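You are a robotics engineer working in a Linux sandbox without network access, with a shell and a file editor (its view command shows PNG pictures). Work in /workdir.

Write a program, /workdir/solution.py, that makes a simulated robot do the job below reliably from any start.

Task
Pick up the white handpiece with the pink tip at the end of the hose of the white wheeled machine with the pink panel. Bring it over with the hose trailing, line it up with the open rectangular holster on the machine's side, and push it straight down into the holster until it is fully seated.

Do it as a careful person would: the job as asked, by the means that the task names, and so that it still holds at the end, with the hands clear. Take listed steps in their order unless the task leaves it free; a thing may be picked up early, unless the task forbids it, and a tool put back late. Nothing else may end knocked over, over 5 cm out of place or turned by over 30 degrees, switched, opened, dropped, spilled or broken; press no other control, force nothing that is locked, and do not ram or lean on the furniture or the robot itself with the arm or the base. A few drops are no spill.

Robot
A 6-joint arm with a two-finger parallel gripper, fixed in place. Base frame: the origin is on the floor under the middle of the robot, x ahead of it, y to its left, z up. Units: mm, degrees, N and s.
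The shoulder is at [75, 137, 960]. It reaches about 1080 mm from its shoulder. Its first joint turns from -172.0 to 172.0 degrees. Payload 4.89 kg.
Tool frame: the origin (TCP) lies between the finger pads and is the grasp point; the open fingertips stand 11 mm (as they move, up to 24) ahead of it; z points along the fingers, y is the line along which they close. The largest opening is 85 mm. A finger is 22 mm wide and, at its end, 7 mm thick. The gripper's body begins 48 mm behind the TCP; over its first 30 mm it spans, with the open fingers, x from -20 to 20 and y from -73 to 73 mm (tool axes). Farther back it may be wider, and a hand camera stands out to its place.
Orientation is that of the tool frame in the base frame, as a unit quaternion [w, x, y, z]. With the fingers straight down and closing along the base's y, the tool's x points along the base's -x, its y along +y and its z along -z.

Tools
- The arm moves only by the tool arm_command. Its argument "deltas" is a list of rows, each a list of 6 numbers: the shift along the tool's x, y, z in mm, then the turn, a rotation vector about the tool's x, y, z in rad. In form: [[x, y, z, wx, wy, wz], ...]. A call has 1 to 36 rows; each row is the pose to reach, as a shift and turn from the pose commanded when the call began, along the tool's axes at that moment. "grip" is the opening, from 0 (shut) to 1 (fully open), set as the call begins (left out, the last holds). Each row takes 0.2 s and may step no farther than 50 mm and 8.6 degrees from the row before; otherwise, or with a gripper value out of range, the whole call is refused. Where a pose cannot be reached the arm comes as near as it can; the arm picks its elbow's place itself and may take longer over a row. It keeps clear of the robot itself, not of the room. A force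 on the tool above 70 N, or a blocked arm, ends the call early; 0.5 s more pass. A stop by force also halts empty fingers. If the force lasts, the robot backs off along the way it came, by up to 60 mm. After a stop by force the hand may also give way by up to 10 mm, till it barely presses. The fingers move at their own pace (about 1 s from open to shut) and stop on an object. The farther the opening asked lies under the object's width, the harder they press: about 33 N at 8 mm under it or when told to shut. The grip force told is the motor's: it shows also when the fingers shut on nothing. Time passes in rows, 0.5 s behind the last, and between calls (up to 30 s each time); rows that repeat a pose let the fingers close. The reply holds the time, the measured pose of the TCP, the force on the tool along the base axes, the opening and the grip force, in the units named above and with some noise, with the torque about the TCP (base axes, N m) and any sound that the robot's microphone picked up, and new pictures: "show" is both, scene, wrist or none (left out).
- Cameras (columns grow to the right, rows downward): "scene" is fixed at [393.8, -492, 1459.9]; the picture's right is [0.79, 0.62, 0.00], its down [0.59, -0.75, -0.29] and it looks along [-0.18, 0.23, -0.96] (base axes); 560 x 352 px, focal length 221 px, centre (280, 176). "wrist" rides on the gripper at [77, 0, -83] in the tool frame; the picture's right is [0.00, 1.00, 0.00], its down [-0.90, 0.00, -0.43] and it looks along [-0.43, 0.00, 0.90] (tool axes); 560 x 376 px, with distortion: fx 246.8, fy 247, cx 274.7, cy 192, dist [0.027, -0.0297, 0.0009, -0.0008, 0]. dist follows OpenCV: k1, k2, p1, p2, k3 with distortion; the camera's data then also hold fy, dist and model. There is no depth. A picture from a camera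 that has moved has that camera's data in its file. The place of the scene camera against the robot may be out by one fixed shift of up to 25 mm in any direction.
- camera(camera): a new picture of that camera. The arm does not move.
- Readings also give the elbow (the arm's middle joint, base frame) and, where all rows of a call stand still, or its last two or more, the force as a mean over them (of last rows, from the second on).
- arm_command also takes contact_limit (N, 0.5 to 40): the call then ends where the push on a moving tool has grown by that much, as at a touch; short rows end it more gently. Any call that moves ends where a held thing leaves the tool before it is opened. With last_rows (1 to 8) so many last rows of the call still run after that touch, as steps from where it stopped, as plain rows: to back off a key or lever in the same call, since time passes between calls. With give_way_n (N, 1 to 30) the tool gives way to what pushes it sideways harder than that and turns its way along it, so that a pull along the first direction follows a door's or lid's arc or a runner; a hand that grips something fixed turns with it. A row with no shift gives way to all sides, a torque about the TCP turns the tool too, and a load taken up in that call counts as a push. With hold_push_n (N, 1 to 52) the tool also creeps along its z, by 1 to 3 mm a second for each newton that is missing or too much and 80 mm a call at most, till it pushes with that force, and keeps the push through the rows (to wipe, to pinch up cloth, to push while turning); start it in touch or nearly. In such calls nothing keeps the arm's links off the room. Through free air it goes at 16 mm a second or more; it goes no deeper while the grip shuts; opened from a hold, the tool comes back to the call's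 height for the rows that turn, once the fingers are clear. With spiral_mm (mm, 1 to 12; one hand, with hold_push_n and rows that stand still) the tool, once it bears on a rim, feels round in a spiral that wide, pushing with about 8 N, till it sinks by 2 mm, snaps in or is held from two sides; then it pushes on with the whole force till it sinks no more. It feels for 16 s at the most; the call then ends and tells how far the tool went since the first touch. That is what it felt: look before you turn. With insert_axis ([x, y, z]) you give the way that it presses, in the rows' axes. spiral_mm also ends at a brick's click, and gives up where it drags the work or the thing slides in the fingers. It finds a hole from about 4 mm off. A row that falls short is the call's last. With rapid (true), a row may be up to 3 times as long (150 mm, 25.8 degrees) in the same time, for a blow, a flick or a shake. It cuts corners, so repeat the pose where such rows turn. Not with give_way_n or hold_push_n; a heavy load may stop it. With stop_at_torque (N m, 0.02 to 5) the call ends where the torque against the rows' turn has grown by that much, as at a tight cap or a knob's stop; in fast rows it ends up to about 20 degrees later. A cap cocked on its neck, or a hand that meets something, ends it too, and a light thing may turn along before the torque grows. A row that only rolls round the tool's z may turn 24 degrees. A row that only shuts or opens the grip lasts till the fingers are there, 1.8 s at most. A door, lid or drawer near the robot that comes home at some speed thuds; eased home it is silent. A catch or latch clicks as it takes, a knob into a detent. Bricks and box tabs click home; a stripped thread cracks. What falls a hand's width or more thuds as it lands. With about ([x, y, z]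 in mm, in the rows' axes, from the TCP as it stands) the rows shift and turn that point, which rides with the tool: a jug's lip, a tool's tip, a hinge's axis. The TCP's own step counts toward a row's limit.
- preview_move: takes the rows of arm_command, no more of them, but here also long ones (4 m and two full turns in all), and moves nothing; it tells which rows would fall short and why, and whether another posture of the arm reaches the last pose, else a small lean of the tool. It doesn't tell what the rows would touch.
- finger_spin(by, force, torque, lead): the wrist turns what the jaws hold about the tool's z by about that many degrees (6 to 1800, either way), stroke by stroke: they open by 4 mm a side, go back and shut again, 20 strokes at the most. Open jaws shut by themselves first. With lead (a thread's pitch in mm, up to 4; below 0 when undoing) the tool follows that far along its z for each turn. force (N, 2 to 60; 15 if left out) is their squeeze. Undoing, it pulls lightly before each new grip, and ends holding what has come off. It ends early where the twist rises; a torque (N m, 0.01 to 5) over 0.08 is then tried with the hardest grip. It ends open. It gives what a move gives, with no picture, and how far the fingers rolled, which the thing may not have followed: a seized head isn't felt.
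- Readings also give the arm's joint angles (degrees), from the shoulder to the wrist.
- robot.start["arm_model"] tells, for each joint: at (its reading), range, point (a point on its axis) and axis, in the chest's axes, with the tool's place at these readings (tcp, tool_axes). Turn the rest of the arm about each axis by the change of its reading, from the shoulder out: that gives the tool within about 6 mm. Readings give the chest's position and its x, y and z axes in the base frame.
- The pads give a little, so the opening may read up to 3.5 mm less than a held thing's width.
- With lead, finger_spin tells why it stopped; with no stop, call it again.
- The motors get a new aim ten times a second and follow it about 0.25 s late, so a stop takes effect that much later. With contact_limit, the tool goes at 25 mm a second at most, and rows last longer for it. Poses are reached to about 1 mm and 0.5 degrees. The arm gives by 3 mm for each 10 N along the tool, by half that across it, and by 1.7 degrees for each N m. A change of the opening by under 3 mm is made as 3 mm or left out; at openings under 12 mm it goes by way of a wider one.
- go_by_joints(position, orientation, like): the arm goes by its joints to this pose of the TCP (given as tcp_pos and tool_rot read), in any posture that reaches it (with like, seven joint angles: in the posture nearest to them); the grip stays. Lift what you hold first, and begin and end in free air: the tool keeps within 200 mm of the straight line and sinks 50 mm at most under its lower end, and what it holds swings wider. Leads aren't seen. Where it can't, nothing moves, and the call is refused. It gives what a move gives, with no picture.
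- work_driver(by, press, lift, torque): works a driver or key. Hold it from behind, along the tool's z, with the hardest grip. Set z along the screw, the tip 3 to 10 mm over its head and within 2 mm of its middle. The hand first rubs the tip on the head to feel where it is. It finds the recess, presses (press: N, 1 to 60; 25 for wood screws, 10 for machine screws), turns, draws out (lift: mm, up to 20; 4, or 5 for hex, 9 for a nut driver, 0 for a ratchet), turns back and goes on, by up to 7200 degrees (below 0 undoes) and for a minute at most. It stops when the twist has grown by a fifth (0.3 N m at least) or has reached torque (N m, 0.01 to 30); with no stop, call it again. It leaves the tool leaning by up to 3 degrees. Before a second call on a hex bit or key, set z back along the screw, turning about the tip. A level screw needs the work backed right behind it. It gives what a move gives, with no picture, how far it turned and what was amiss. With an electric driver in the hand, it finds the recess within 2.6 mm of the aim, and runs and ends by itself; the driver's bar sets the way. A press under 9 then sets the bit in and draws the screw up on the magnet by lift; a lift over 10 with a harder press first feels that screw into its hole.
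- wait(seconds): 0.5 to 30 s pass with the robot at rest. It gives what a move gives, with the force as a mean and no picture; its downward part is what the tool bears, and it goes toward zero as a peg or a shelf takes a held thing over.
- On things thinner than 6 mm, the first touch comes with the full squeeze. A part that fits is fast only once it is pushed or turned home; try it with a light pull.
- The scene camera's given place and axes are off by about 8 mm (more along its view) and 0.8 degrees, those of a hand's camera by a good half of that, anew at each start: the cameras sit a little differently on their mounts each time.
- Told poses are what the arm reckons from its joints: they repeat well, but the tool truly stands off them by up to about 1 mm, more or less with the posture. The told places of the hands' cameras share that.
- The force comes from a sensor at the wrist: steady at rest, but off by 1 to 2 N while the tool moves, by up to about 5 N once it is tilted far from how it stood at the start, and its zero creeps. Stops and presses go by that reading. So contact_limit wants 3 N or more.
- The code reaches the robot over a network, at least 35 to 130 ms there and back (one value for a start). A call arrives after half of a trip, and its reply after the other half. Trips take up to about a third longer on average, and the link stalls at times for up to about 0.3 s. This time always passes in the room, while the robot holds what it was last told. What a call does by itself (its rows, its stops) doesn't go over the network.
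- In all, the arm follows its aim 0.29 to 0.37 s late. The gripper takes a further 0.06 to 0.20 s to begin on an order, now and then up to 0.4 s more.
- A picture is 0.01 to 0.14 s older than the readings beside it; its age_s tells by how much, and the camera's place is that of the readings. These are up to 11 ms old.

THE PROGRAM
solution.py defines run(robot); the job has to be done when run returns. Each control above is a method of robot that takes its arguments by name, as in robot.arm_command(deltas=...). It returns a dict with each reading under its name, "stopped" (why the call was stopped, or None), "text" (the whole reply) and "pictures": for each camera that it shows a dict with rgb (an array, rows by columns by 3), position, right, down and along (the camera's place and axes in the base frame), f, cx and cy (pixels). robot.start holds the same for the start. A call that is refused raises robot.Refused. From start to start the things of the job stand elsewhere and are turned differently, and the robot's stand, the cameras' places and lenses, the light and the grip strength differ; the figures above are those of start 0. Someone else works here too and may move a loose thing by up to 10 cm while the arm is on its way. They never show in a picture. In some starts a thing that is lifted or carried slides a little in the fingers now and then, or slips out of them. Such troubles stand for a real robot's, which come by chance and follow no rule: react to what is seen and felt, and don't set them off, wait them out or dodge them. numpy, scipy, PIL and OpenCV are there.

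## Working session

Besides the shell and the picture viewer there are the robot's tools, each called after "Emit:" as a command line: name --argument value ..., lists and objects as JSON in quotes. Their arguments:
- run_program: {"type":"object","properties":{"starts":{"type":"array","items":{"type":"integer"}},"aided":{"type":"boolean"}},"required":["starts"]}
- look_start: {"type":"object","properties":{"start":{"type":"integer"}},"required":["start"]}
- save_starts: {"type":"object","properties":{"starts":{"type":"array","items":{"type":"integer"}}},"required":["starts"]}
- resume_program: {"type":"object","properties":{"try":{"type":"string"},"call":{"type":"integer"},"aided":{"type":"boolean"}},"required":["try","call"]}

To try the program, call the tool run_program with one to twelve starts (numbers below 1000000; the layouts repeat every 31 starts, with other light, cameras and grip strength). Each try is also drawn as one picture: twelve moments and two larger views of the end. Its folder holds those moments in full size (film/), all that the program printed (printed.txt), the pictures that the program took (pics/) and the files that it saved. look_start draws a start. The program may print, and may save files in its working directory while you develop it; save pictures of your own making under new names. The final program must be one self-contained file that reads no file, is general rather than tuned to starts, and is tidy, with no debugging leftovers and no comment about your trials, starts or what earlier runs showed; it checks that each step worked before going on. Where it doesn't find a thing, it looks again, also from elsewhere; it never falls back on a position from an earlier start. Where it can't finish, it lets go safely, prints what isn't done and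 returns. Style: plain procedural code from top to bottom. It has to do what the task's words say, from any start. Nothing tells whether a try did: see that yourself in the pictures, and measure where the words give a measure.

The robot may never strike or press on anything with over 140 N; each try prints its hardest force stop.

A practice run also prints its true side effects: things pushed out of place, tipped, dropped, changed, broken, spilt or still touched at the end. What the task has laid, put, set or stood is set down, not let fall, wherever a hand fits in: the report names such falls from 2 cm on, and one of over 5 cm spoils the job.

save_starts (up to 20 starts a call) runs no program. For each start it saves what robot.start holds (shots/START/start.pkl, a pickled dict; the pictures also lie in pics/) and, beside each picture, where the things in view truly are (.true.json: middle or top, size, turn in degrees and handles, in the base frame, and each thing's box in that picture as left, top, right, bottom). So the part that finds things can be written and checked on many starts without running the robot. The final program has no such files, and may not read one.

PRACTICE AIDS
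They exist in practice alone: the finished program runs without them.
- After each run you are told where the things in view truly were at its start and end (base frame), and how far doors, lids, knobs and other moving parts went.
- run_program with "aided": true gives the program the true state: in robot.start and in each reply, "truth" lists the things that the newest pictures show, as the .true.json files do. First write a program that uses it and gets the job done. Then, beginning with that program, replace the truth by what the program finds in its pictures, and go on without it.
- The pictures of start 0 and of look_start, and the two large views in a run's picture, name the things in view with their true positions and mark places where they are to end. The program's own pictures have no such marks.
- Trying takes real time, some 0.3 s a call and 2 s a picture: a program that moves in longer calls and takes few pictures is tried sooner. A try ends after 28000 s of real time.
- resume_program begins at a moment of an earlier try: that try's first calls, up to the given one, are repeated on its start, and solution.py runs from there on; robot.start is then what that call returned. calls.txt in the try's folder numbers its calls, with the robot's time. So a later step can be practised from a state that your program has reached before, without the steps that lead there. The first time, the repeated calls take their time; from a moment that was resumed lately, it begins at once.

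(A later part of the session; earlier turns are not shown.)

View /workdir/runs/038_start327/film.png

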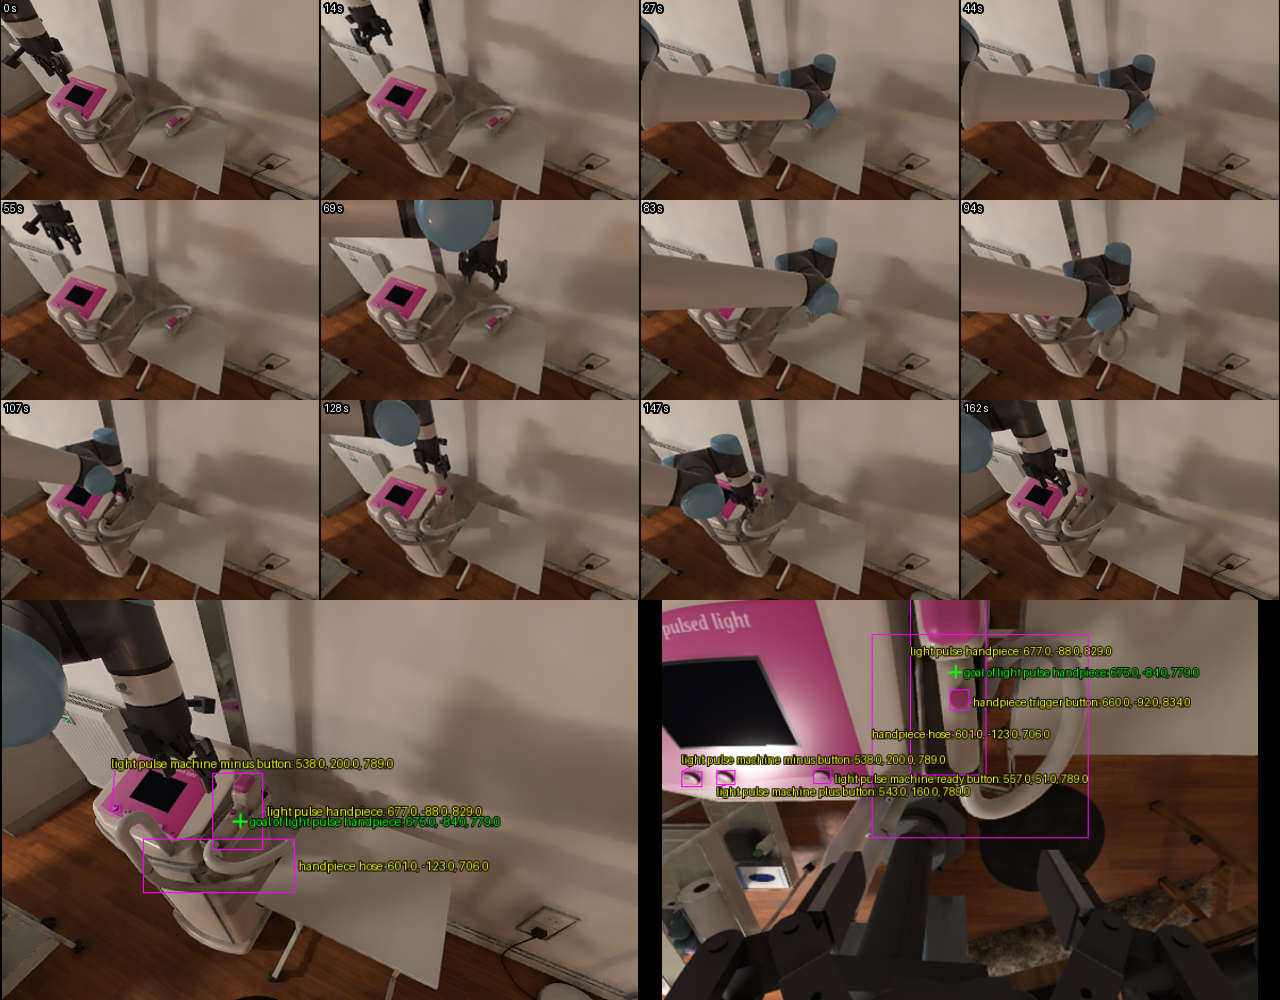

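```bash
cd /workdir && ls runs/038_start327 runs/038_start327/pics | head -70; cut -c1-260 runs/038_start327/calls.txt | sed -n 1,32p
```

```text
runs/038_start327:
calls.txt
film
film.png
pics
printed.txt
solution.py

runs/038_start327/pics:
000_scene.json
000_scene.png
000_wrist.json
000_wrist.png
001_wrist.json
001_wrist.png
003_wrist.json
003_wrist.png
005_wrist.json
005_wrist.png
008_wrist.json
008_wrist.png
010_wrist.json
010_wrist.png
013_wrist.json
013_wrist.png
015_wrist.json
015_wrist.png
019_wrist.json
019_wrist.png
021_wrist.json
021_wrist.png
024_wrist.json
024_wrist.png
028_wrist.json
028_wrist.png
042_wrist.json
042_wrist.png
045_wrist.json
045_wrist.png
047_wrist.json
047_wrist.png
050_wrist.json
050_wrist.png
054_wrist.json
054_wrist.png
056_wrist.json
056_wrist.png
058_wrist.json
058_wrist.png
062_wrist.json
062_wrist.png
064_wrist.json
064_wrist.png
076_wrist.json
076_wrist.png
078_wrist.json
078_wrist.png
082_wrist.json
082_wrist.png
095_wrist.json
095_wrist.png
097_wrist.json
097_wrist.png
111_wrist.json
111_wrist.png
113_wrist.json
113_wrist.png
1 0.0 s camera
2 1.9 s arm_command
3 2.0 s camera
4 4.5 s arm_command
5 4.6 s camera
6 8.3 s arm_command
7 8.3 s camera
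8 10.4 s arm_command
9 10.5 s camera
10 13.8 s arm_command
11 13.9 s camera
12 17.2 s arm_command
13 17.2 s camera
14 22.0 s arm_command
15 23.3 s arm_command
16 23.4 s camera
17 25.8 s arm_command
18 25.8 s camera
19 27.3 s arm_command
20 27.4 s camera
21 30.7 s arm_command
22 33.4 s arm_command
23 33.4 s camera
24 35.5 s arm_command
25 36.7 s arm_command
26 38.6 s arm_command
27 40.5 s arm_command
28 42.0 s arm_command
29 44.1 s arm_command
30 47.8 s arm_command
31 49.7 s arm_command
32 51.1 s arm_command
```

```bash
cd /workdir && for s in 036_start331 036_start333 036_start338 037_start314 037_start316 038_start320 038_start324 038_start329; do echo "== $s"; cut -c1-200 runs/$s/calls.txt | sed -n 14,27p; done
```

```text
== 036_start331
14 19.9 s camera
15 23.3 s arm_command
16 26.1 s arm_command
17 26.2 s camera
18 28.2 s arm_command
19 28.2 s camera
20 30.4 s arm_command
21 32.5 s arm_command
22 34.3 s arm_command
23 36.8 s arm_command
24 38.8 s arm_command
25 40.3 s arm_command
26 42.3 s arm_command
27 45.6 s arm_command
== 036_start333
14 22.8 s arm_command
15 22.8 s camera
16 24.4 s arm_command
17 24.5 s camera
18 27.8 s arm_command
19 30.5 s arm_command
20 30.6 s camera
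21 32.5 s arm_command
22 32.6 s camera
23 34.1 s arm_command
24 36.6 s arm_command
25 38.5 s arm_command
26 40.0 s arm_command
27 41.9 s arm_command
== 036_start338
14 22.2 s arm_command
15 22.2 s camera
16 23.8 s arm_command
17 23.9 s camera
18 27.2 s arm_command
19 30.1 s arm_command
20 30.2 s camera
21 33.0 s arm_command
22 34.3 s arm_command
23 36.4 s arm_command
24 38.3 s arm_command
25 39.8 s arm_command
26 41.9 s arm_command
27 45.7 s arm_command
== 037_start314
14 22.3 s arm_command
15 22.4 s camera
16 25.6 s arm_command
17 28.5 s arm_command
18 28.6 s camera
19 32.2 s arm_command
20 33.4 s arm_command
21 35.5 s arm_command
22 37.3 s arm_command
23 38.8 s arm_command
24 40.7 s arm_command
25 44.4 s arm_command
26 46.2 s arm_command
27 48.0 s arm_command
== 037_start316
14 20.1 s arm_command
15 20.1 s camera
16 21.6 s arm_command
17 21.7 s camera
18 25.0 s arm_command
19 27.9 s arm_command
20 27.9 s camera
21 29.8 s arm_command
22 29.9 s camera
23 32.1 s arm_command
24 34.1 s arm_command
25 36.2 s arm_command
26 37.7 s arm_command
27 39.6 s arm_command
== 038_start320
14 21.9 s camera
15 23.5 s arm_command
16 23.5 s camera
17 26.9 s arm_command
18 29.8 s arm_command
19 29.9 s camera
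20 31.8 s arm_command
21 31.9 s camera
22 33.6 s arm_command
23 35.6 s arm_command
24 37.7 s arm_command
25 39.3 s arm_command
26 41.2 s arm_command
27 45.0 s arm_command
== 038_start324
14 22.7 s arm_command
15 22.8 s camera
16 26.1 s arm_command
17 29.1 s arm_command
18 29.1 s camera
19 31.9 s arm_command
20 33.2 s arm_command
21 35.4 s arm_command
22 37.5 s arm_command
23 39.0 s arm_command
24 41.0 s arm_command
25 44.7 s arm_command
26 46.6 s arm_command
27 48.2 s arm_command
== 038_start329
14 22.1 s arm_command
15 22.2 s camera
16 25.6 s arm_command
17 28.6 s arm_command
18 28.7 s camera
19 30.8 s arm_command
20 30.9 s camera
21 33.2 s arm_command
22 35.8 s arm_command
23 38.0 s arm_command
24 40.4 s arm_command
25 43.7 s arm_command
26 43.8 s camera
27 46.1 s arm_command
```

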